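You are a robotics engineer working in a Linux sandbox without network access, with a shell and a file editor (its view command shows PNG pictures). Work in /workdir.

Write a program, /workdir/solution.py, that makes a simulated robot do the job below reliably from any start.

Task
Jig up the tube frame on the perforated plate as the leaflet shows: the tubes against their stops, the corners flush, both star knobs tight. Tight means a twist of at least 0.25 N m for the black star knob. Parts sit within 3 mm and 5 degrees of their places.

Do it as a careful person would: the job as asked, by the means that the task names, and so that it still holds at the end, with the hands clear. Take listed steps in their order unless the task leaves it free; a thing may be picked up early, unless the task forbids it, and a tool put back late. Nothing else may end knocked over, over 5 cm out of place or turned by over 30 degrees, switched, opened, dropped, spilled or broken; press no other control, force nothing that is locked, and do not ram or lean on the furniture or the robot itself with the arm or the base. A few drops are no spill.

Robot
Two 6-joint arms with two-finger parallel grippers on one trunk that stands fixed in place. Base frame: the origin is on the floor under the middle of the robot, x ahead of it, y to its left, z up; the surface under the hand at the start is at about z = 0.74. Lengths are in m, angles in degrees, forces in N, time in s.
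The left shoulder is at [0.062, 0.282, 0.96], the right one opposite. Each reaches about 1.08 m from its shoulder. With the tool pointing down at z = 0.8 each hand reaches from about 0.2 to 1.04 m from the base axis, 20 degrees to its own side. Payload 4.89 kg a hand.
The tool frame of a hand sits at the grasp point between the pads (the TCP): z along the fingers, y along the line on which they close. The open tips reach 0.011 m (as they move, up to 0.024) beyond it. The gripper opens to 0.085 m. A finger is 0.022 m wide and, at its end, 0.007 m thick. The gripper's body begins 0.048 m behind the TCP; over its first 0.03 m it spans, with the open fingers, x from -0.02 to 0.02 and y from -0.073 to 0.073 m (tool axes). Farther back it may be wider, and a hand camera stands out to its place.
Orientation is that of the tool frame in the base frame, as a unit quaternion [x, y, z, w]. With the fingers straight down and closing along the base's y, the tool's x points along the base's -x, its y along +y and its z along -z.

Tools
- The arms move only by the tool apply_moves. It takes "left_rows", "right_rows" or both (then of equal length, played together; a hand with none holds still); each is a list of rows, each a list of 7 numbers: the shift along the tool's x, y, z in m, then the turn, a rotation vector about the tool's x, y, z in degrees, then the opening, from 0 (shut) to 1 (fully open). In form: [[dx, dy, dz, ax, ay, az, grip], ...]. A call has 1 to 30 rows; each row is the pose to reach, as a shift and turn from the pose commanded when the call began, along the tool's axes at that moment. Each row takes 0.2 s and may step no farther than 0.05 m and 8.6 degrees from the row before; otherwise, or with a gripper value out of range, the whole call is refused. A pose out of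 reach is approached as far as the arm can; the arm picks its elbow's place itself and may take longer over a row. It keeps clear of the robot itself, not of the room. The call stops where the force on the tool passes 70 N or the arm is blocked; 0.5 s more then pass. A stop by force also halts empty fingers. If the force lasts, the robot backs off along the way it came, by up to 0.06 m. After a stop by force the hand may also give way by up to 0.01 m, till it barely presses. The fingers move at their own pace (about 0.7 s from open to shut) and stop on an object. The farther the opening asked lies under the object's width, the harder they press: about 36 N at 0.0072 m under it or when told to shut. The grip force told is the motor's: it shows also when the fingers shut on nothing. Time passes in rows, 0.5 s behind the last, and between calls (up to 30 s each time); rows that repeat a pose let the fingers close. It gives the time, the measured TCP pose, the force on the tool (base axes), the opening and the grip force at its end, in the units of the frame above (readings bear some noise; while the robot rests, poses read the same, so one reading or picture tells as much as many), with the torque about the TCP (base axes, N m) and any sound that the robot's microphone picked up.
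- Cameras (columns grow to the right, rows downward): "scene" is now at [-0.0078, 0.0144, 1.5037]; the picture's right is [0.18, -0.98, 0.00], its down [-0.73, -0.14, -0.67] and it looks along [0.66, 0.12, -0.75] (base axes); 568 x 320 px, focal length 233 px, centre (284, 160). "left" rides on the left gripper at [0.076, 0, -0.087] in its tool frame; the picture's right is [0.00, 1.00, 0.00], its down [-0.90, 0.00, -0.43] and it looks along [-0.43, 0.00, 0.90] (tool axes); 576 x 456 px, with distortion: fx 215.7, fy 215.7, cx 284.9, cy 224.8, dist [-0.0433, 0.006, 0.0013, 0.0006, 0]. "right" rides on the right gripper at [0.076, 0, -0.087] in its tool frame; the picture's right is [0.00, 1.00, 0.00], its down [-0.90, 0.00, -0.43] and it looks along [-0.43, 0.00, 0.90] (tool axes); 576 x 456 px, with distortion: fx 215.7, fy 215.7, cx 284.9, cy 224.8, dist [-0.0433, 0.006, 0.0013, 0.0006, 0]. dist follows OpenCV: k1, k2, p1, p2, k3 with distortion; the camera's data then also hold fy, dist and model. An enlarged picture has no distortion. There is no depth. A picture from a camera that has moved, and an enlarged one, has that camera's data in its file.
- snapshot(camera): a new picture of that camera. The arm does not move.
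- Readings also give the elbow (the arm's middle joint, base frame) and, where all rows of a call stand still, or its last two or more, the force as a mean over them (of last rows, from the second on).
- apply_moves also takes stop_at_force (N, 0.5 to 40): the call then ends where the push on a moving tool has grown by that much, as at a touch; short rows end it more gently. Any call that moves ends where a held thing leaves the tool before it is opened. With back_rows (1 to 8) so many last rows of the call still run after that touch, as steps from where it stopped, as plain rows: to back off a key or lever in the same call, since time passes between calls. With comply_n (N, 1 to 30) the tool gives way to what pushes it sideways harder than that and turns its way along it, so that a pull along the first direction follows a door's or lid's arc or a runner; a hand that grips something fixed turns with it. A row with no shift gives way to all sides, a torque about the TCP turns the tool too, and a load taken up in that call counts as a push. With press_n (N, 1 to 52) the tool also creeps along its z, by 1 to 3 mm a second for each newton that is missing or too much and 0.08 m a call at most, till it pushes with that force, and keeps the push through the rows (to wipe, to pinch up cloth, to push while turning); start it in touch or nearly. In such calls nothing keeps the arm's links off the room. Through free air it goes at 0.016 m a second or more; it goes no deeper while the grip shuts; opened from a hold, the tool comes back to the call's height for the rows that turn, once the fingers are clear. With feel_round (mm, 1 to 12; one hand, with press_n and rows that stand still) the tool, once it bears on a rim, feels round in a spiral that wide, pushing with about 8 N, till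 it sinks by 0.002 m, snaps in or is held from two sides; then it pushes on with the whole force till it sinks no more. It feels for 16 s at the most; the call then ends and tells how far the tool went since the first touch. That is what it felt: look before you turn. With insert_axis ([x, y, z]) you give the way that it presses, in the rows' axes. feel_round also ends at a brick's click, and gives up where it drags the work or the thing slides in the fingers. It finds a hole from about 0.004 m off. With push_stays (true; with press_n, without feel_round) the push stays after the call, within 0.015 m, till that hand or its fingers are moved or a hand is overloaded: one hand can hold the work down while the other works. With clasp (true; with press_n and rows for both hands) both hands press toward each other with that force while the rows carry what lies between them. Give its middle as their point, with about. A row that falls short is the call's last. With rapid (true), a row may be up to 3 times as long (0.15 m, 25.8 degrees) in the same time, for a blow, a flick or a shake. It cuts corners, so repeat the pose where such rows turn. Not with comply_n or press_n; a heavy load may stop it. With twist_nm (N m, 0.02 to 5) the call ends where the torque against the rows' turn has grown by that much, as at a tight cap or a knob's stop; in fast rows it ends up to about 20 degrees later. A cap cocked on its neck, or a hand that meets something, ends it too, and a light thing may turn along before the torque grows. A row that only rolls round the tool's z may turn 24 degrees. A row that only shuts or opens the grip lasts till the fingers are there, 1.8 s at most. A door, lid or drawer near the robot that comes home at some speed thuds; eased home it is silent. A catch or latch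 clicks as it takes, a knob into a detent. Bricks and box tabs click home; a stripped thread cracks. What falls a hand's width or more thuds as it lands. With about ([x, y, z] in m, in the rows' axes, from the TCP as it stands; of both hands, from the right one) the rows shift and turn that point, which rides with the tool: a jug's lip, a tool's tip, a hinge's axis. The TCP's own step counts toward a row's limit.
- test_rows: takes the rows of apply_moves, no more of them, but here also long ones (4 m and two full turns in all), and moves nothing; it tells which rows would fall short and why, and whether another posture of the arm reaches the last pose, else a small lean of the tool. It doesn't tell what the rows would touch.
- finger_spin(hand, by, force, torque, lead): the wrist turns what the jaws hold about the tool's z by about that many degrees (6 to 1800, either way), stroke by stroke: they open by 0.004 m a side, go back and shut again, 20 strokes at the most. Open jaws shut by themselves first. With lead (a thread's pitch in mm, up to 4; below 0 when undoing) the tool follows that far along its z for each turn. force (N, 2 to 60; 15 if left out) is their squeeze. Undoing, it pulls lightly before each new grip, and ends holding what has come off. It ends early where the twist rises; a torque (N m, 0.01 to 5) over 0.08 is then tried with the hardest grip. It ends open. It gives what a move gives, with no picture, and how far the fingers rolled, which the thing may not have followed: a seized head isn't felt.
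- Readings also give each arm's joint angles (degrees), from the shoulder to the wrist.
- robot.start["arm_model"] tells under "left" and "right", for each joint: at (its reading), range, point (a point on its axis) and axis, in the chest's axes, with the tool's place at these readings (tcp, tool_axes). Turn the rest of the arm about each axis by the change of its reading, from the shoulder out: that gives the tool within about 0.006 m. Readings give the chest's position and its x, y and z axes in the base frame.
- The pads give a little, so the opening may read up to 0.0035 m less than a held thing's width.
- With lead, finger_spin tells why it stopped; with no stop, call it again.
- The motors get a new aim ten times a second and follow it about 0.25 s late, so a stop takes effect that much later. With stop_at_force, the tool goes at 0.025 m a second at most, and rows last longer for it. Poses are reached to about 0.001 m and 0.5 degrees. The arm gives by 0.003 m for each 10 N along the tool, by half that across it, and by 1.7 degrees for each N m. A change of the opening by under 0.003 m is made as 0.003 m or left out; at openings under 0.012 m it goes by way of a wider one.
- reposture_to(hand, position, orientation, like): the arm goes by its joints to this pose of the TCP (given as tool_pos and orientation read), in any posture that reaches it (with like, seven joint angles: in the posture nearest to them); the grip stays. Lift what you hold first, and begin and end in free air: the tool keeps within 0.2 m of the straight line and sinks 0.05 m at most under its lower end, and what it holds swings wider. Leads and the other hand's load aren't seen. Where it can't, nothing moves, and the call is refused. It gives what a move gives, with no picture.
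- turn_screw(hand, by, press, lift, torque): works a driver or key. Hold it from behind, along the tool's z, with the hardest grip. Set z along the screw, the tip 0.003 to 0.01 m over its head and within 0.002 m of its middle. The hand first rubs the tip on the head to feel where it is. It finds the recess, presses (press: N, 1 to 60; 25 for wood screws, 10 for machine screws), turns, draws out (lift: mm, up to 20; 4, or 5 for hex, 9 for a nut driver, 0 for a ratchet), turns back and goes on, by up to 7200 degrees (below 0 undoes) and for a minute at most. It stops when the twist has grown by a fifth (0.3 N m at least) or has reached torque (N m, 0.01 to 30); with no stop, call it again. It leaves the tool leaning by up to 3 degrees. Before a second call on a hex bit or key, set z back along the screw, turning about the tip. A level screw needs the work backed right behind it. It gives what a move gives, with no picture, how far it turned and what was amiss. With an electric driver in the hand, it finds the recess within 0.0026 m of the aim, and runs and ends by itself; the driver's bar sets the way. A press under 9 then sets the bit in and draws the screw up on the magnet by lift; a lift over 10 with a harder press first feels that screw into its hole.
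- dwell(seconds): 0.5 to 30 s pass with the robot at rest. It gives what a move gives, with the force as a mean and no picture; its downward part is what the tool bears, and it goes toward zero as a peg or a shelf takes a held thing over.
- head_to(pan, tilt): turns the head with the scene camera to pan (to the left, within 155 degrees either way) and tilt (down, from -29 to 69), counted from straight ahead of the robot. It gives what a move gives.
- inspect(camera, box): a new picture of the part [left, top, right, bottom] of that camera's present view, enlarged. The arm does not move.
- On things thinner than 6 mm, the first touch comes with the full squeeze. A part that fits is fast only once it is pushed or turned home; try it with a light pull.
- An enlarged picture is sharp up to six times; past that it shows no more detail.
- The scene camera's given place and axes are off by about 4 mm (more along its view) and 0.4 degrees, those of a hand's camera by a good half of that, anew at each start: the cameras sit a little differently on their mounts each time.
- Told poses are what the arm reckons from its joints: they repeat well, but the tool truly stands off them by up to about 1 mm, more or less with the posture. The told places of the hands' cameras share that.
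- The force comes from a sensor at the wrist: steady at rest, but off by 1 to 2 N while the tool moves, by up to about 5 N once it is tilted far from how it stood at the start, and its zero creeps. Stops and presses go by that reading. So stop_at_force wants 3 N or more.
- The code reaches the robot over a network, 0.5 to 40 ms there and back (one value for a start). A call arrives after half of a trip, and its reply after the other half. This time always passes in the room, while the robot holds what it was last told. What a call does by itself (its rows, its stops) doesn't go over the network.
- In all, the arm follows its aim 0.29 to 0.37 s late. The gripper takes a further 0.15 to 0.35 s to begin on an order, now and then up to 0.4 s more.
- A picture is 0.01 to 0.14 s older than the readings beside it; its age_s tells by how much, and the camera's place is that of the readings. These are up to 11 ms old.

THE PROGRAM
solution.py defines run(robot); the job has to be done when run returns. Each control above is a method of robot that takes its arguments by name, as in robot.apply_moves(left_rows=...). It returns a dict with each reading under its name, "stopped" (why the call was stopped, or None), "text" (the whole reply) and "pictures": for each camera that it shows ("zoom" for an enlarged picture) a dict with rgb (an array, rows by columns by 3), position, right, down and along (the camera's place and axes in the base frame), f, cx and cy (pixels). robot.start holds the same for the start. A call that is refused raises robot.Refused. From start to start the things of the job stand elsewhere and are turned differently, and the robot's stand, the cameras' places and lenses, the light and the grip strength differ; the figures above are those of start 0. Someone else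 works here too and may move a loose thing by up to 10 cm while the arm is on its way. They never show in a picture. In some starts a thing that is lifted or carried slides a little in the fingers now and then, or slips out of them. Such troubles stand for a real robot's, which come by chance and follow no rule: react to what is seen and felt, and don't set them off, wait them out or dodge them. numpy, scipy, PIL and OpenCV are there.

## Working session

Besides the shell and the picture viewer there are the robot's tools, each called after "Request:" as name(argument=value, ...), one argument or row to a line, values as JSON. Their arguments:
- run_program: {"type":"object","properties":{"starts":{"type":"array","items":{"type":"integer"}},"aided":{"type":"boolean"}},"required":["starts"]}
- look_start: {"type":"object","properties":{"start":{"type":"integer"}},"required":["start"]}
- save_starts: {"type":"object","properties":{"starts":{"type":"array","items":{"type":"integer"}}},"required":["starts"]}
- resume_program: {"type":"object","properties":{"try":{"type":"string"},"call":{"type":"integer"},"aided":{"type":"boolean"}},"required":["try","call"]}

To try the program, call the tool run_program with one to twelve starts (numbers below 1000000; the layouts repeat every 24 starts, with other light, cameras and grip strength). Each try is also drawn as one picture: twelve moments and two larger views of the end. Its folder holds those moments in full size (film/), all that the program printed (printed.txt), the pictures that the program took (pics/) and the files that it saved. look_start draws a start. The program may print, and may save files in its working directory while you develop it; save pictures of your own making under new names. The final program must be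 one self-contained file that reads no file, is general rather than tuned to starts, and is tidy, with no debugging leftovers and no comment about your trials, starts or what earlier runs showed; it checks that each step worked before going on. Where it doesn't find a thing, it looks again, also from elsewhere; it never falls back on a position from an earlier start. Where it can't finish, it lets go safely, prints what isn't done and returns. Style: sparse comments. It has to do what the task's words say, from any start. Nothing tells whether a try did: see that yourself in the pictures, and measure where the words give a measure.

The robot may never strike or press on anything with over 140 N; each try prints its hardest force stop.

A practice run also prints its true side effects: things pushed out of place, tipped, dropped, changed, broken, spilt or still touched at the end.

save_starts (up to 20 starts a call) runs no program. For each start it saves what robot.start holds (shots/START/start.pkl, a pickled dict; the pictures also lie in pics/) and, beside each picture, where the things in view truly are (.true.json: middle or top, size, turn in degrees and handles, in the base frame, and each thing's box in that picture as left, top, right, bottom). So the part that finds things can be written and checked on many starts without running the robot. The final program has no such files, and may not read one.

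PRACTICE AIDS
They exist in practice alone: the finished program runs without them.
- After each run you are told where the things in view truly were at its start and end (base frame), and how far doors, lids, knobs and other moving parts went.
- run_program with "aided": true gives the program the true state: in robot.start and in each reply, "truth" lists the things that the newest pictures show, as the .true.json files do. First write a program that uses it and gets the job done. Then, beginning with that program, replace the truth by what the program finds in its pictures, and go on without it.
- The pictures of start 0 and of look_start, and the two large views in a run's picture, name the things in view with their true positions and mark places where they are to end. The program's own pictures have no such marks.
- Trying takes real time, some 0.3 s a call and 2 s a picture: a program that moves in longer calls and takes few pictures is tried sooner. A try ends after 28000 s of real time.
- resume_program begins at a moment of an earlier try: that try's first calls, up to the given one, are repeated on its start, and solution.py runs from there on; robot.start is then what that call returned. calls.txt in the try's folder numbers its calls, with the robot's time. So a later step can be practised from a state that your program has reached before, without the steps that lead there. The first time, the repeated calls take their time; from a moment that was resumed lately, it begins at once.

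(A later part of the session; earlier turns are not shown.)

Request:
run_program(
  starts=[12,13,14,15,16,17],
)

```text
start 12: the program ran to its end; ended at 842 s after 468 calls; force stops 0; side effects: none; picture: runs/031_start12/film.png
truly, at the start (base frame, m): silver stop middle [0.57, 0.23, 0.766], turned -90.0 degrees; silver stop middle [0.564, 0.14, 0.76], turned -17.0 degrees; silver stop middle [0.62, 0.23, 0.766], turned -90.0 degrees; silver stop middle [0.612, 0.14, 0.76], turned -52.0 degrees; silver stop middle [0.67, 0.23, 0.766], turned -90.0 degrees; silver stop middle [0.67, 0.18, 0.766], turned -90.0 degrees; brass locating pin middle [0.789, 0.235, 0.751], turned -90.0 degrees; brass locating pin middle [0.552, -0.004, 0.764], turned 9.0 degrees; long square tube middle [0.697, -0.261, 0.752], turned -172.0 degrees; short square tube middle [0.617, -0.428, 0.752], turned 5.0 degrees; orange clamp bar middle [0.655, 0.305, 0.746], turned -83.0 degrees; thrust ring middle [0.836, 0.339, 0.744], turned 145.0 degrees; long square tube middle [0.69, -0.334, 0.752], turned 1.0 degrees; short square tube middle [0.829, -0.421, 0.752], turned 9.0 degrees; orange clamp bar middle [0.709, 0.449, 0.746], turned 60.0 degrees; thrust ring middle [0.589, 0.384, 0.744], turned -116.0 degrees
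truly, at the end (base frame, m): silver stop middle [0.795, 0.05, 0.784], turned -97.0 degrees; silver stop middle [0.595, 0.05, 0.784], turned -77.0 degrees; silver stop middle [0.695, -0.2, 0.784], turned -125.0 degrees; silver stop middle [0.795, -0.15, 0.784], turned -135.0 degrees; silver stop middle [0.695, 0.1, 0.784], turned -124.0 degrees; silver stop middle [0.595, -0.15, 0.784], turned -113.0 degrees; brass locating pin middle [0.745, -0.05, 0.788], turned -170.0 degrees; brass locating pin middle [0.645, -0.05, 0.788], turned 32.0 degrees; long square tube middle [0.77, -0.05, 0.794], turned -90.0 degrees; short square tube middle [0.694, 0.075, 0.794], turned 0.0 degrees; orange clamp bar middle [0.695, 0.05, 0.813], turned -90.0 degrees; thrust ring middle [0.695, 0.05, 0.823], turned 115.0 degrees; long square tube middle [0.62, -0.049, 0.794], turned 90.0 degrees; short square tube middle [0.695, -0.176, 0.794], turned 0.0 degrees; orange clamp bar middle [0.695, -0.15, 0.813], turned 90.0 degrees; thrust ring middle [0.695, -0.151, 0.823], turned -152.0 degrees
The frame is jigged up and both knobs are tight.

start 13: the program ran to its end; ended at 959 s after 524 calls; force stops 0; side effects: none; picture: runs/031_start13/film.png
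truly, at the start (base frame, m): silver stop middle [0.557, 0.408, 0.752], turned 90.0 degrees; silver stop middle [0.61, 0.339, 0.76], turned -75.0 degrees; silver stop middle [0.67, 0.43, 0.766], turned -90.0 degrees; silver stop middle [0.67, 0.38, 0.766], turned -90.0 degrees; silver stop middle [0.72, 0.43, 0.766], turned -90.0 degrees; silver stop middle [0.72, 0.38, 0.766], turned -90.0 degrees; brass locating pin middle [0.622, 0.559, 0.764], turned -179.0 degrees; brass locating pin middle [0.94, 0.483, 0.764], turned -98.0 degrees; long square tube middle [0.772, -0.072, 0.752], turned 9.0 degrees; short square tube middle [0.68, -0.311, 0.752], turned 160.0 degrees; orange clamp bar middle [0.645, 0.509, 0.746], turned -90.0 degrees; thrust ring middle [0.978, 0.401, 0.744], turned 158.0 degrees; long square tube middle [0.74, -0.134, 0.752], turned 1.0 degrees; short square tube middle [0.992, -0.169, 0.752], turned -41.0 degrees; orange clamp bar middle [0.736, 0.631, 0.746], turned 45.0 degrees; thrust ring middle [0.952, 0.604, 0.744], turned -6.0 degrees
truly, at the end (base frame, m): silver stop middle [0.845, 0.25, 0.784], turned 34.0 degrees; silver stop middle [0.845, 0.05, 0.784], turned -117.0 degrees; silver stop middle [0.745, 0.0, 0.784], turned -146.0 degrees; silver stop middle [0.645, 0.25, 0.784], turned -126.0 degrees; silver stop middle [0.745, 0.3, 0.784], turned -59.0 degrees; silver stop middle [0.645, 0.05, 0.784], turned -145.0 degrees; brass locating pin middle [0.795, 0.15, 0.788], turned 151.0 degrees; brass locating pin middle [0.695, 0.15, 0.788], turned -128.0 degrees; long square tube middle [0.82, 0.149, 0.794], turned -90.0 degrees; short square tube middle [0.744, 0.275, 0.794], turned 179.0 degrees; orange clamp bar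 middle [0.745, 0.249, 0.813], turned -90.0 degrees; thrust ring middle [0.745, 0.05, 0.823], turned 142.0 degrees; long square tube middle [0.67, 0.149, 0.794], turned -90.0 degrees; short square tube middle [0.745, 0.024, 0.794], turned 0.0 degrees; orange clamp bar middle [0.746, 0.049, 0.813], turned 90.0 degrees; drilled cross plate middle [0.745, 0.15, 0.795], turned 90.0 degrees
the stop was missed; looking again
The frame is jigged up and both knobs are tight.

start 14: the program ran to its end; ended at 377 s after 240 calls; force stops 0; side effects: none; picture: runs/031_start14/film.png
truly, at the start (base frame, m): silver stop middle [0.52, 0.23, 0.766], turned -90.0 degrees; silver stop middle [0.508, 0.105, 0.76], turned -57.0 degrees; silver stop middle [0.522, 0.284, 0.76], turned 90.0 degrees; silver stop middle [0.57, 0.18, 0.766], turned -90.0 degrees; silver stop middle [0.62, 0.23, 0.766], turned -90.0 degrees; silver stop middle [0.62, 0.18, 0.766], turned -90.0 degrees; brass locating pin middle [0.696, 0.361, 0.764], turned -5.0 degrees; brass locating pin middle [0.789, 0.022, 0.764], turned 113.0 degrees; long square tube middle [0.667, -0.258, 0.752], turned -6.0 degrees; short square tube middle [0.606, -0.427, 0.752], turned 144.0 degrees; orange clamp bar middle [0.8, 0.495, 0.746], turned 140.0 degrees; thrust ring middle [0.597, 0.322, 0.744], turned -98.0 degrees; long square tube middle [0.615, -0.333, 0.752], turned -3.0 degrees; short square tube middle [0.763, -0.409, 0.752], turned -166.0 degrees; orange clamp bar middle [0.574, 0.383, 0.746], turned -98.0 degrees; thrust ring middle [0.607, 0.443, 0.744], turned 179.0 degrees
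truly, at the end (base frame, m): silver stop middle [0.645, -0.2, 0.784], turned -98.0 degrees; silver stop middle [0.508, 0.105, 0.76], turned -57.0 degrees; silver stop middle [0.745, 0.05, 0.784], turned 69.0 degrees; silver stop middle [0.545, 0.05, 0.784], turned -90.0 degrees; silver stop middle [0.645, 0.1, 0.784], turned -81.0 degrees; silver stop middle [0.545, -0.15, 0.784], turned -105.0 degrees; brass locating pin middle [0.696, 0.361, 0.764], turned -5.0 degrees; brass locating pin middle [0.789, 0.022, 0.764], turned 113.0 degrees; long square tube middle [0.667, -0.258, 0.752], turned -6.0 degrees; short square tube middle [0.606, -0.427, 0.752], turned 144.0 degrees; orange clamp bar middle [0.8, 0.495, 0.746], turned 140.0 degrees; thrust ring middle [0.597, 0.322, 0.744], turned -98.0 degrees; long square tube middle [0.615, -0.333, 0.752], turned -3.0 degrees; short square tube middle [0.763, -0.409, 0.752], turned -166.0 degrees; orange clamp bar middle [0.574, 0.383, 0.746], turned -98.0 degrees; thrust ring middle [0.607, 0.443, 0.744], turned 179.0 degrees
no stop is within reach; looking again
no stop is within reach; looking again
no stop is within reach; looking again
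no stop is within reach; looking again
no stop is within reach; looking again
no stop is within reach; looking again
no stop is within reach; looking again
Stopped: a stop could not be put in place
Not done: stop at F5, pin at D2, pin at D4, long tube at B5-F5, long tube at B1-F1, short tube at A3, short tube at G3, cross plate at D3, bar at B3, bar at F3, ring at B3, ring at F3, knob at B3, knob at F3

start 15: the program ran to its end; ended at 824 s after 444 calls; force stops 0; side effects: none; picture: runs/031_start15/film.png
truly, at the start (base frame, m): silver stop middle [0.579, 0.407, 0.76], turned -102.0 degrees; silver stop middle [0.584, 0.32, 0.76], turned 153.0 degrees; silver stop middle [0.67, 0.38, 0.766], turned -90.0 degrees; silver stop middle [0.67, 0.33, 0.766], turned -90.0 degrees; silver stop middle [0.72, 0.38, 0.766], turned -90.0 degrees; silver stop middle [0.72, 0.33, 0.766], turned -90.0 degrees; brass locating pin middle [0.829, 0.567, 0.764], turned 145.0 degrees; brass locating pin middle [0.785, 0.463, 0.764], turned 132.0 degrees; long square tube middle [0.776, -0.107, 0.752], turned 10.0 degrees; short square tube middle [0.642, -0.253, 0.752], turned 4.0 degrees; orange clamp bar middle [0.652, 0.487, 0.746], turned -97.0 degrees; thrust ring middle [0.776, 0.521, 0.744], turned -117.0 degrees; long square tube middle [0.758, -0.19, 0.752], turned -3.0 degrees; short square tube middle [0.882, -0.274, 0.752], turned -6.0 degrees; orange clamp bar middle [0.698, 0.638, 0.746], turned -175.0 degrees; thrust ring middle [0.94, 0.365, 0.744], turned 138.0 degrees
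truly, at the end (base frame, m): silver stop middle [0.845, 0.0, 0.784], turned -118.0 degrees; silver stop middle [0.645, 0.0, 0.784], turned 130.0 degrees; silver stop middle [0.845, 0.2, 0.784], turned -103.0 degrees; silver stop middle [0.645, 0.2, 0.784], turned -125.0 degrees; silver stop middle [0.745, -0.05, 0.784], turned -146.0 degrees; silver stop middle [0.745, 0.25, 0.784], turned -126.0 degrees; brass locating pin middle [0.795, 0.1, 0.788], turned 108.0 degrees; brass locating pin middle [0.695, 0.1, 0.788], turned 103.0 degrees; long square tube middle [0.67, 0.099, 0.794], turned -90.0 degrees; short square tube middle [0.745, 0.225, 0.794], turned 0.0 degrees; orange clamp bar middle [0.745, 0.2, 0.813], turned -90.0 degrees; thrust ring middle [0.745, -0.001, 0.823], turned -155.0 degrees; long square tube middle [0.82, 0.099, 0.794], turned -90.0 degrees; short square tube middle [0.745, -0.026, 0.794], turned 0.0 degrees; orange clamp bar middle [0.746, 0.0, 0.813], turned 90.0 degrees; thrust ring middle [0.745, 0.2, 0.823], turned 123.0 degrees
The frame is jigged up and both knobs are tight.

start 16: the program ran to its end; ended at 902 s after 492 calls; force stops 0; side effects: none; picture: runs/031_start16/film.png
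truly, at the start (base frame, m): silver stop middle [0.52, 0.28, 0.766], turned -90.0 degrees; silver stop middle [0.515, 0.187, 0.76], turned 108.0 degrees; silver stop middle [0.57, 0.28, 0.766], turned -90.0 degrees; silver stop middle [0.57, 0.23, 0.766], turned -90.0 degrees; silver stop middle [0.62, 0.28, 0.766], turned -90.0 degrees; silver stop middle [0.62, 0.23, 0.766], turned -90.0 degrees; brass locating pin middle [0.778, 0.425, 0.764], turned -169.0 degrees; brass locating pin middle [0.721, 0.352, 0.764], turned 118.0 degrees; long square tube middle [0.63, -0.192, 0.752], turned -6.0 degrees; short square tube middle [0.545, -0.362, 0.752], turned 15.0 degrees; orange clamp bar middle [0.602, 0.356, 0.746], turned -93.0 degrees; thrust ring middle [0.706, 0.55, 0.744], turned -53.0 degrees; long square tube middle [0.7, -0.277, 0.752], turned -1.0 degrees; short square tube middle [0.711, -0.38, 0.752], turned -2.0 degrees; orange clamp bar middle [0.577, 0.44, 0.746], turned -94.0 degrees; thrust ring middle [0.881, 0.441, 0.744], turned -168.0 degrees
truly, at the end (base frame, m): silver stop middle [0.745, -0.1, 0.784], turned -113.0 degrees; silver stop middle [0.545, 0.1, 0.784], turned 26.0 degrees; silver stop middle [0.745, 0.1, 0.784], turned -99.0 degrees; silver stop middle [0.545, -0.1, 0.784], turned -113.0 degrees; silver stop middle [0.645, -0.15, 0.784], turned -126.0 degrees; silver stop middle [0.645, 0.15, 0.784], turned -79.0 degrees; brass locating pin middle [0.695, 0.0, 0.788], turned 162.0 degrees; brass locating pin middle [0.595, 0.0, 0.788], turned 80.0 degrees; long square tube middle [0.57, 0.0, 0.794], turned 90.0 degrees; short square tube middle [0.645, 0.125, 0.794], turned 0.0 degrees; orange clamp bar middle [0.645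, 0.099, 0.813], turned -90.0 degrees; thrust ring middle [0.645, -0.1, 0.823], turned -106.0 degrees; long square tube middle [0.72, 0.001, 0.794], turned 90.0 degrees; short square tube middle [0.645, -0.126, 0.794], turned 0.0 degrees; orange clamp bar middle [0.645, -0.1, 0.813], turned -90.0 degrees; drilled cross plate middle [0.645, 0.0, 0.795], turned 90.0 degrees
the long tube was missed; looking again
The frame is jigged up and both knobs are tight.

start 17: the program ran to its end; ended at 879 s after 493 calls; force stops 0; side effects: none; picture: runs/031_start17/film.png
truly, at the start (base frame, m): silver stop middle [0.542, 0.403, 0.76], turned -125.0 degrees; silver stop middle [0.57, 0.28, 0.766], turned -90.0 degrees; silver stop middle [0.62, 0.33, 0.766], turned -90.0 degrees; silver stop middle [0.62, 0.28, 0.766], turned -90.0 degrees; silver stop middle [0.67, 0.33, 0.766], turned -90.0 degrees; silver stop middle [0.67, 0.28, 0.766], turned -90.0 degrees; brass locating pin middle [0.944, 0.468, 0.764], turned 125.0 degrees; brass locating pin middle [0.752, 0.479, 0.764], turned 119.0 degrees; long square tube middle [0.726, -0.163, 0.752], turned 12.0 degrees; short square tube middle [0.61, -0.307, 0.752], turned -4.0 degrees; orange clamp bar middle [0.657, 0.402, 0.746], turned -93.0 degrees; long square tube middle [0.657, -0.243, 0.752], turned -2.0 degrees; short square tube middle [0.885, -0.351, 0.752], turned -13.0 degrees; orange clamp bar middle [0.628, 0.53, 0.746], turned 74.0 degrees; thrust ring middle [0.752, 0.532, 0.744], turned -164.0 degrees; drilled cross plate middle [0.759, -0.459, 0.745], turned 144.0 degrees
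truly, at the end (base frame, m): silver stop middle [0.795, -0.05, 0.784], turned -148.0 degrees; silver stop middle [0.595, -0.05, 0.784], turned -112.0 degrees; silver stop middle [0.795, 0.15, 0.784], turned -106.0 degrees; silver stop middle [0.595, 0.15, 0.784], turned -98.0 degrees; silver stop middle [0.695, -0.1, 0.784], turned -135.0 degrees; silver stop middle [0.695, 0.2, 0.784], turned -100.0 degrees; brass locating pin middle [0.745, 0.05, 0.788], turned 94.0 degrees; brass locating pin middle [0.645, 0.05, 0.788], turned 81.0 degrees; long square tube middle [0.77, 0.049, 0.794], turned -90.0 degrees; short square tube middle [0.696, 0.175, 0.794], turned 0.0 degrees; orange clamp bar middle [0.696, 0.15, 0.813], turned -90.0 degrees; thrust ring middle [0.696, -0.05, 0.823], turned 152.0 degrees; long square tube middle [0.62, 0.05, 0.794], turned 90.0 degrees; short square tube middle [0.695, -0.075, 0.794], turned 0.0 degrees; orange clamp bar middle [0.696, -0.05, 0.813], turned 90.0 degrees; thrust ring middle [0.695, 0.15, 0.823], turned 159.0 degrees
stopped in row 5 (left hand): the held thing left the tool; the commanded pose is now the measured one; looking again
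The frame is jigged up and both knobs are tight.
```

View /workdir/runs/031_start14/film.png

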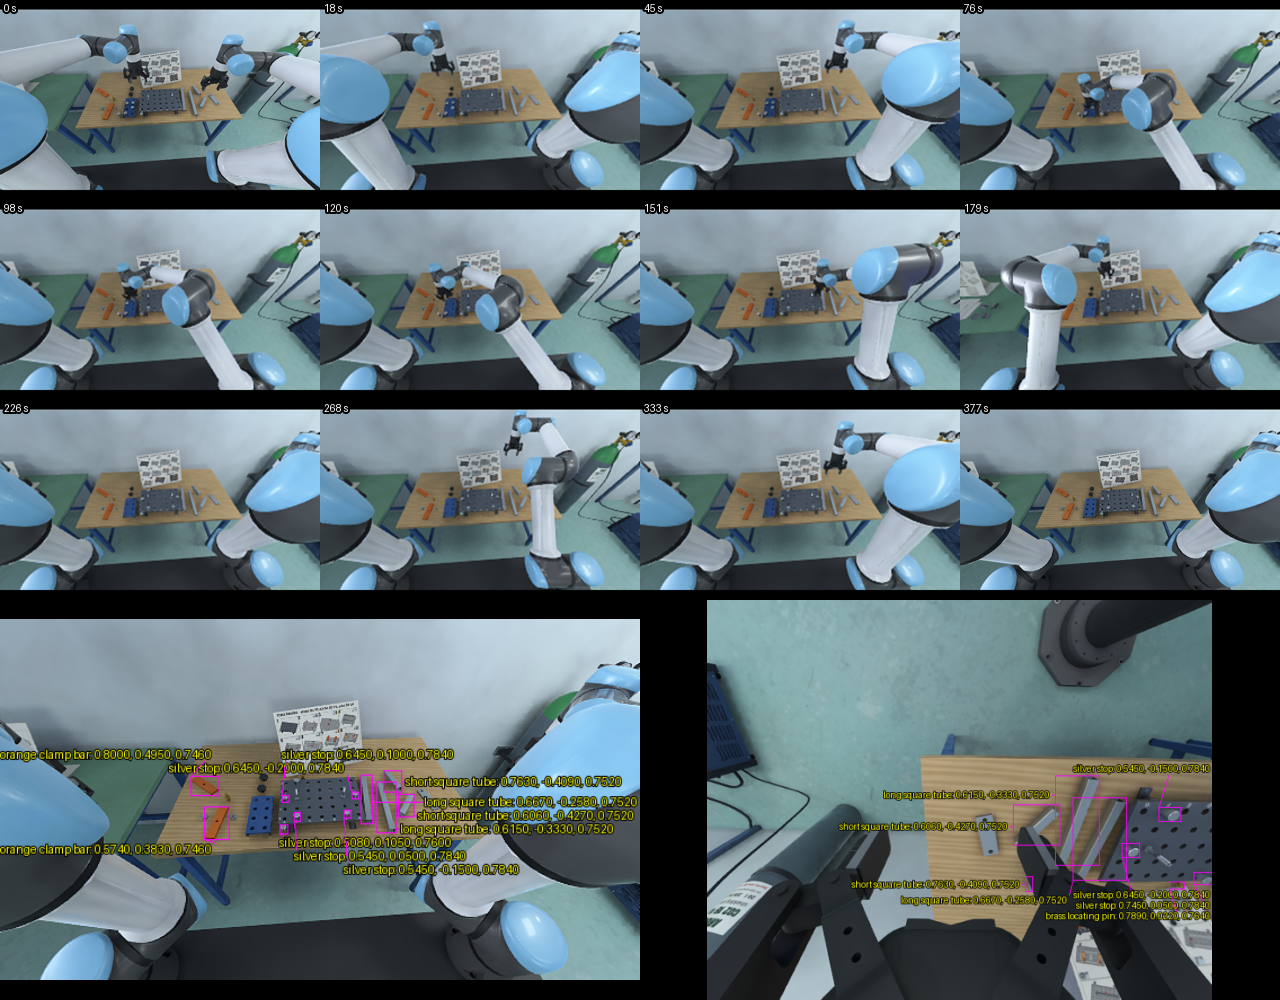

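```bash
cd /workdir; ls runs/031_start14 runs/031_start14/film; ls runs/031_start14/pics | head -50 | tr '\n' ' '; sed -n 1,50p runs/031_start14/calls.txt | cut -c1-150
```

```text
runs/031_start14:
calls.txt
film
film.png
pics
printed.txt
solution.py

runs/031_start14/film:
00_0s.png
01_18s.png
02_45s.png
03_76s.png
04_98s.png
05_120s.png
06_151s.png
07_179s.png
08_226s.png
09_268s.png
10_333s.png
11_377s.png
000_left.json 000_left.png 000_right.json 000_right.png 000_scene.json 000_scene.png 004_zoom.json 004_zoom.png 006_zoom.json 006_zoom.png 009_zoom.json 009_zoom.png 011_zoom.json 011_zoom.png 014_zoom.json 014_zoom.png 016_zoom.json 016_zoom.png 018_zoom.json 018_zoom.png 021_zoom.json 021_zoom.png 025_zoom.json 025_zoom.png 027_zoom.json 027_zoom.png 030_zoom.json 030_zoom.png 032_zoom.json 032_zoom.png 035_zoom.json 035_zoom.png 037_zoom.json 037_zoom.png 039_zoom.json 039_zoom.png 042_zoom.json 042_zoom.png 046_zoom.json 046_zoom.png 053_zoom.json 053_zoom.png 061_zoom.json 061_zoom.png 063_zoom.json 063_zoom.png 071_zoom.json 071_zoom.png 078_zoom.json 078_zoom.png 1 3.5 s apply_moves
2 5.4 s apply_moves
3 5.4 s inspect
4 8.5 s apply_moves
5 8.6 s inspect
6 13.1 s apply_moves
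7 13.1 s inspect
8 16.0 s apply_moves
9 16.0 s inspect
10 18.3 s apply_moves
11 18.4 s inspect
12 20.6 s apply_moves
13 20.7 s inspect
14 23.0 s apply_moves
15 23.0 s inspect
16 25.3 s apply_moves
17 25.4 s inspect
18 28.1 s apply_moves
19 31.8 s apply_moves
20 31.8 s inspect
21 34.9 s apply_moves
22 34.9 s inspect
23 39.2 s apply_moves
24 39.2 s inspect
25 42.2 s apply_moves
26 42.2 s inspect
27 44.7 s apply_moves
28 44.8 s inspect
29 47.1 s apply_moves
30 47.1 s inspect
31 49.4 s apply_moves
32 49.5 s inspect
33 51.8 s apply_moves
34 51.8 s inspect
35 71.0 s apply_moves
36 72.2 s apply_moves
37 72.2 s inspect
38 73.8 s apply_moves
39 76.5 s apply_moves
40 77.9 s apply_moves
41 79.2 s apply_moves
42 81.2 s apply_moves
43 81.3 s inspect
44 82.7 s apply_moves
45 85.6 s apply_moves
46 86.8 s apply_moves
47 87.9 s apply_moves
48 89.3 s apply_moves
49 89.4 s inspect
50 91.5 s apply_moves
```

```bash
cd /workdir && ls && wc -l src/*
```

```text
build.sh
dd.py
dev.py
ds.py
ed.py
inj.sh
kn.py
lg.py
lib.py
lib0.py
mont.py
pics
runs
rv.py
shots
slips.py
solution.py
src
src_021
src_023
src_024
src_026
src_027
src_031
start0
t1.py
t2.py
t3.py
t4.py
t5.py
t6.py
t7.py
t8.py
t_a.py
t_chk.py
t_conf.py
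t_find.py
t_held.py
t_held2.py
t_mc.py
t_plan.py
t_st.py
t_sus.py
t_syn.py
t_x.py
v
x_debug.py
x_drop.py
x_far.py
x_inject.py
x_probe.py
x_survey.py
x_t.py
  370 src/p1_geometry.py
  252 src/p2_camera.py
  312 src/p3_finding.py
  168 src/p4_arm.py
  306 src/p5_planner.py
  506 src/p6_job.py
 1914 total
```

```bash
cd /workdir && cat src/p5_planner.py
```

```text
# ---------------------------------------------------------------- planning

# Width across the grip, its height on the upright part, and the lowest place for the finger tips (mm).
GRIPS = {"stop": (25, 31, 23), "pin": (12, 34, 27.5), "ring": (28, 5.5, 1.5), "knob": (44, 20, 13.5),
         "long tube": (25, 15, 7), "short tube": (25, 15, 7), "cross plate": (40, 6, 1.8), "bar": (40, 7, 2.5)}
PAD = 11 * MM
AWKWARD = 9.0


@dataclass(eq=False)
class Grasp:
    held: Pose
    width: float
    slack: float
    opening: float
    cost: float

    @property
    def hand(self):
        return np.concatenate([hand_points(self.opening), hand_points(self.width)[::3]])


@dataclass
class Transfer:
    arm: Arm
    part: Part
    pick: np.ndarray
    cost: float
    grasp: Grasp
    goal: Part
    place: np.ndarray

    @property
    def swept(self):
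        return tool_pose(self.pick).to_world(self.grasp.hand)


@dataclass
class Slide:
    """Moves a part over the table by the shifts: pinched from this opening, or pressed on with shut fingers."""
    arm: Arm
    part: Part
    pick: np.ndarray
    cost: float
    opening: float
    shifts: list
    goal: Part
    swept: np.ndarray


def grip_sites(kind, tilt):
    """Where a resting part can be pinched: width, height on its axis, lowest tip height, yaw and cost."""
    shape = SHAPES[kind]
    if tilt == 0:
        return [(*np.array(GRIPS[kind]) * MM, 0, 0)]
    sites = [(2 * r, (z0 + z1) / 2, 2 * MM, 0, 2 * (r < shape.radius)) for r, _, z0, z1 in shape.solids]
    if tilt == 90:
        sites.append((shape.height, shape.height / 2, 2 * MM, 90, 2))
        sites += [(*site[:3], site[3] + 180, site[4]) for site in sites]
    return sites


@cache
def grasps(kind, tilt, slack):
    """Ways to hold a resting part, the best first. Slack is how much wider it may be for lying askew."""
    part, found = Part.resting(kind, (0, 0), 0, tilt=tilt), []
    block = isinstance(part.shape, Block)
    leans = (0, 20, -20, 40, -40, 45, -45, -50) if tilt else (0, 12, -12, 20 if kind == "ring" else 24, 35)
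    offsets = [x for x in range(-48, 49, 8) if abs(x) < part.shape.length / MM / 2 - 12] if block else (0, -5, 5, -8, 8)
    for (width, height, lowest, yaw, cost), lean, offset in product(grip_sites(kind, tilt), leans, offsets):
        R = tool_pose(aim_at([0, 0, 0], yaw, lean)).R
        anchor = part.pose.to_world(height * UP) + offset * MM * (part.axis if block else R[:, 0])
        depth = min((anchor[2] - lowest - PAD * abs(R[2, 0])) / -R[2, 2], 9 * MM)
        held = Pose(anchor + (depth - tip_reach(width)) * R[:, 2], R).inverse() @ part.pose
        if depth > 0 and not part.shape.contains(held.to_local(hand_points(width + 2 * MM))).any():
            steep, shallow = abs(lean) / 10 + 2 * (lean > 30), 0 if block else max(3 - depth / MM, 0)
            cost += (0 if tilt else steep + shallow) + (offset / (30 if block else 5)) ** 2
            for spare, extra in ((10 * MM, 0), (5 * MM, 1.5)):
                found.append(Grasp(held, width, slack, width + slack + spare, cost + extra))
    return sorted(found, key=lambda grasp: grasp.cost)


def hover(part):
    """The height over its grip from which the hand's camera takes in the whole part."""
    return max(0.06, part.shape.radius)


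def clear_height(aims, body, solids, margin):
    """The lowest height at which the body (points in the tool frame) clears the solids at all the aims."""
    height = 0.0
    for aim in aims:
        points = tool_pose(at_height(aim, 0)).to_world(body)
        height = max(height, TABLE + margin - points[:, 2].min())
        for solid in solids:
            low = points[points[:, 2] + height < solid.top + margin]
            low = low[outside(solid, low) < margin]
            if len(low):
                height = solid.top + margin - low[:, 2].min()
    return height


def swept(points, shifts):
    """The points as they pass through the shifts, one after the other."""
    legs = zip([0 * UP, *shifts], shifts)
    return np.concatenate([points + shift for a, b in legs for shift in np.linspace(a, b, int(apart(a, b) / 0.01) + 2)])


def cheapest(actions, enough=2.0):
    best = None
    for action in filter(None, actions):
        if best is None or action.cost < best.cost:
            best = action
        if best.cost < enough:
            break
    return best


class Planner:
    """Finds the next thing to do with one loose part."""

    def __init__(self, bench, arms, part):
        self.bench, self.arms, self.part = bench, arms, part
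        self.solids = bench.solids(but=part)
        self.aim = cache(self.aim)

    def risk(self, aim, points, under=False):
        """The cost of bringing the hand's points there: for tight room and for having missed there before."""
        gap = min(clearance(points, self.solids, under), 6 * (points[:, 2].min() - TABLE)) / MM
        misses = sum(apart(aim, miss) < 6 * MM and abs(wrap(aim[3] - miss[3], 180)) < 25 for miss in self.bench.misses)
        return max(7 - gap, 0) ** 2 / 8 + AWKWARD * misses if gap > 0.5 else np.inf

    def aim(self, arm, grasp, part):
        """The cost and aim of the best way to hold the part, where it is, with this grasp."""
        pose, spins = part.level, (0, 180)
        if part.round:
            pose, spins = Pose(pose.p, self.bench.plate.R @ rot_y(part.tilt)), np.arange(0, 360, 7.5)
        easy, options = arm.easy_yaw(pose.p), []
        for spin in spins:
            tool = pose @ Pose([0, 0, 0], rot_z(spin)) @ grasp.held.inverse()
            if abs(tool.R[2, 1]) < 0.1 and tool.R[2, 2] < -0.6 and (aim := aim_of(tool, easy))[4] < 46:
                stretch = max(apart(aim, arm.points[0]) - 0.8, 0)
                options.append((((aim[3] - easy) / 130) ** 2 + 4 * stretch, aim))
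        best, hand = (np.inf, None), grasp.hand
        for cost, aim in sorted(options, key=lambda option: option[0]):
            if cost < best[0] and arm.near(aim):
                cost += self.risk(aim, tool_pose(aim).to_world(hand))
                if cost < best[0] and arm.reaches(aim, raised(aim, hover(part) + 0.04)):
                    best = (cost, aim)
        return best

    def transfer(self, part, goal):
        rolled = abs(part.pose.R[2, 1]) * part.shape.height if isinstance(part.shape, Block) else 0
        if self.bench.tucked(part):
            return None
        best = None
        for grasp, (rank, arm) in product(grasps(part.kind, part.tilt, round(rolled, 3)), enumerate(self.arms)):
            cost, limit = grasp.cost + 0.4 * rank, best.cost if best else np.inf
            if cost < limit:
                pick_cost, pick = self.aim(arm, grasp, part)
                if cost + pick_cost < limit:
                    place_cost, place = self.aim(arm, grasp, goal)
                    if cost + pick_cost + place_cost < limit:
                        best = Transfer(arm, part, pick, cost + pick_cost + place_cost, grasp, goal, place)
        return best

    def rests(self, part, tilt, most):
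        """Ways to put the part down on roomy spots of the table, the nearest spots first."""
        spots = self.bench.bare
        room = np.min([outside(solid, spots) for solid in self.solids], 0)
        effort = (np.linalg.norm(spots - part.middle, axis=1) + 2 * np.maximum(spots[:, 0] - 0.75, 0)
                  + 6 * np.maximum(0.13 - self.bench.inland(spots), 0) - 2 * np.minimum(room, 0.1))
        effort[room < part.shape.radius + 0.025] = np.inf
        yaws = range(0, 360, 45) if tilt == 90 else (0, 90) if isinstance(part.shape, Block) else (0,)
        for _ in range(most):
            if np.isfinite(effort).any():
                spot = spots[effort.argmin()]
                effort[np.linalg.norm(spots - spot, axis=1) < 0.09] = np.inf
                yield from (Part.resting(part.kind, spot, TABLE, yaw, tilt) for yaw in yaws)

    def to_table(self, part, tilt):
        return cheapest(self.transfer(part, rest) for rest in self.rests(part, tilt, 5))

    def advance(self, part, goal):
        """Take an upright part to its goal, and turn any other a quarter turn toward upright."""
        return self.to_table(part, max(part.tilt - 90, 0)) if part.tilt else self.transfer(part, goal)

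    def relay(self, part, goal):
        """Move the part to a spot from which it can advance."""
        for rest in self.rests(part, part.tilt, 25):
            first = self.transfer(part, rest)
            then = first and self.advance(rest, goal)
            if then and then.cost < AWKWARD:
                return replace(first, cost=first.cost + then.cost + 3)
        return None

    def slide(self, slides, goal):
        """A good one of the slides that scrape nothing and leave the part where it can advance."""
        least = min(clearance(self.part.skin(), self.solids, under=True), 0) - 0.5 * MM

        def fits(slide):
            path = swept(slide.goal.skin() - slide.shifts[-1], slide.shifts)
            middle, slab = slide.goal.middle, self.bench.slab
            room = self.bench.inland(middle) if middle[2] < PLATE_TOP else -outside(slab, middle)
            free = room > 0.025 and not self.bench.tucked(slide.goal)
            return free and clearance(path, self.solids, under=True) > least

        def followed_up(slide):
            then = self.advance(slide.goal, goal) or self.relay(slide.goal, goal)
            return then and replace(slide, cost=slide.cost / 2 + then.cost + 1)

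        return cheapest(map(followed_up, islice(filter(fits, slides), 24)), AWKWARD)

    def drags(self):
        """Ways to slide a low, flat part with the shut fingers pressing on its top."""
        part, skin = self.part, self.part.skin()
        low, top = part.heights()
        if part.tilt % 180 or top - low > 28 * MM or abs(low - np.array([TABLE, RACK_TOP, PLATE_TOP])).min() > 3 * MM:
            return
        crown = skin[skin[:, 2] > top - 0.5 * MM].mean(0)
        # A leaning hand reaches farther, but its tips must keep out of holes.
        hollow = not part.shape.contains(part.pose.to_local(crown - UP * MM))
        touches = [*product((0, 8, 18), (0, 90), [0]), (9 * hollow, 0, 35)]
        for distance, angle in product((0.025, 0.05, 0.08, 0.12), (90, -90, 0, 180, 45, -45, 135, -135)):
            way, drags = rot_z(part.bearing + angle)[:, 0], []
            for arm, (lead, yaw, lean) in product(self.arms, touches):
                easy, shift = arm.easy_yaw(crown), way * distance
                pick = aim_at(crown + lead * MM * way, easy + wrap(heading(way) + yaw - easy, 180), lean)
                pick = shifted(pick, -tool_pose(pick).R @ [PAD * np.sign(lean), 0, tip_reach(0)])
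                hand = swept(tool_pose(pick).to_world(hand_points(0.0)), [shift])
                cost = lead / 4 + lean / 7 + self.risk(pick, hand)
                if np.isfinite(cost) and arm.reaches(pick, shifted(pick, shift), raised(pick, hover(part))):
                    drags.append(Slide(arm, part, pick, cost, 0.0, [shift], part.shifted(shift), hand))
            yield from filter(None, [cheapest(drags, 0)])

    def pinches(self, out, beyond):
        """Slides with no way yet: the fingers lean in under the plate's edge, close along it and square the part."""
        part = self.part
        square = part.turned(rot_z(wrap(heading(out) - part.bearing, 90)) @ part.pose.R)
        width, span = (round(np.ptp(p.skin() @ np.cross(UP, out)), 3) for p in (square, part))
        opening = max(width, span) + 12 * MM
        for arm, lean, side, inward in product(self.arms, (0, 15, 30, 40), (1, -1), (0, 6 * MM)) if span < 0.06 else ():
            sin, cos = np.sin(np.radians(lean)), np.cos(np.radians(lean))
            height = max(1.5 * MM + PAD * sin, 4 * MM)
            nearest = (PAD + 3 * MM - (PLATE_UNDERSIDE - TABLE - height) * sin) / cos
            tip = np.r_[(part.middle + out * max(nearest - beyond, -inward))[:2], TABLE + height]
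            easy = arm.easy_yaw(tip)
            pick = aim_at(tip, easy + wrap(heading(side * out) - easy), -side * lean)
            across, _, along = tool_pose(pick).to_local(part.middle)
            off = max(abs(across) - PAD + 4 * MM, along + 3 * MM, 0)
            pick = shifted(pick, -tip_reach(width) * tool_pose(pick).R[:, 2])
            if off < 10 * MM and arm.reaches(pick, backed(pick)):
                hand = tool_pose(pick).to_world(np.concatenate([hand_points(opening), hand_points(width)]))
                cost = off / (2 * MM) + lean / 50 + self.risk(pick, hand, under=True)
                yield Slide(arm, part, pick, cost, opening, [], square, hand[hand[:, 2] < STUD_TOP + 0.02])

    def draws(self):
        """Ways to pinch a part at or under the plate's edge and draw it into the open."""
        slab, middle = self.bench.slab, self.part.middle
        local = slab.foot.to_local(middle)[:2]
        beyond = abs(local) - slab[1:3]
        for k in np.argsort(-beyond) if beyond.max() < 0.03 and middle[2] < PLATE_UNDERSIDE else ():
            out = slab.foot.R[:, k] * np.sign(local[k])
            pinches = sorted((p for p in self.pinches(out, beyond[k]) if np.isfinite(p.cost)), key=lambda p: p.cost)
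            ways = product(pinches[:4], np.arange(0, 0.2, 0.02), (1, -1), (0.05 - beyond[k], 0))
            for pinch, distance, side, outward in ways:
                aside = side * distance * np.cross(UP, out)
                shifts = [aside, aside + outward * out]
                end, path = shifted(pinch.pick, shifts[1]), swept(pinch.swept, shifts)
                cost = max(pinch.cost, self.risk(end, path, under=True), self.risk(end, pinch.swept + shifts[1]))
                if np.isfinite(cost) and pinch.arm.reaches(end, backed(end)):
                    yield replace(pinch, cost=cost, shifts=shifts, goal=pinch.goal.shifted(shifts[1]), swept=path)

    def detours(self, goal):
        yield self.relay(self.part, goal)
        yield self.slide(self.draws(), goal)
        yield self.slide(self.drags(), goal)

    def make_room(self, goal):
        """Move away the loose part that is most in the way."""
        alone = copy.copy(self.bench)
        alone.loose, others = [self.part], [part for part in self.bench.loose if part is not self.part]
        planner = Planner(alone, self.arms, self.part)
        then = cheapest(chain([planner.advance(self.part, goal)], planner.detours(goal)), AWKWARD)
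        if then and others:
            other = min(others, key=lambda part: clearance(then.swept, part.solids()))
            planner = Planner(self.bench, self.arms, other)
            for place in (self.part, then.goal):
                planner.solids.append(Solid(Pose(place.middle), place.shape.radius + 0.06, None, TABLE - 0.01))
            if clearance(then.swept, other.solids()) < 5 * MM and (first := planner.to_table(other, other.tilt)):
                return replace(first, cost=first.cost + then.cost + 4)
        return None


def next_action(bench, arms, goal):
    """The next transfer or slide toward the goal, or None. Parts that lie on other things are taken down first."""
    for part in sorted(filter(perched, bench.loose), key=lambda part: -part.middle[2]):
        planner = Planner(bench, arms, part)
        if action := cheapest(planner.to_table(part, tilt) for tilt in sorted({max(part.tilt - 90, 0), part.tilt})):
            return action
    parts = sorted(bench.loose, key=lambda part: (part.tilt, apart(part.middle, goal.middle)))
    planners = [Planner(bench, arms, part) for part in parts if part.kind == goal.kind]
    best = cheapest(planner.advance(planner.part, goal) for planner in planners)
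    detours = (detour for planner in planners for detour in planner.detours(goal))
    return cheapest(chain([best], detours, (planner.make_room(goal) for planner in planners)), AWKWARD)
```

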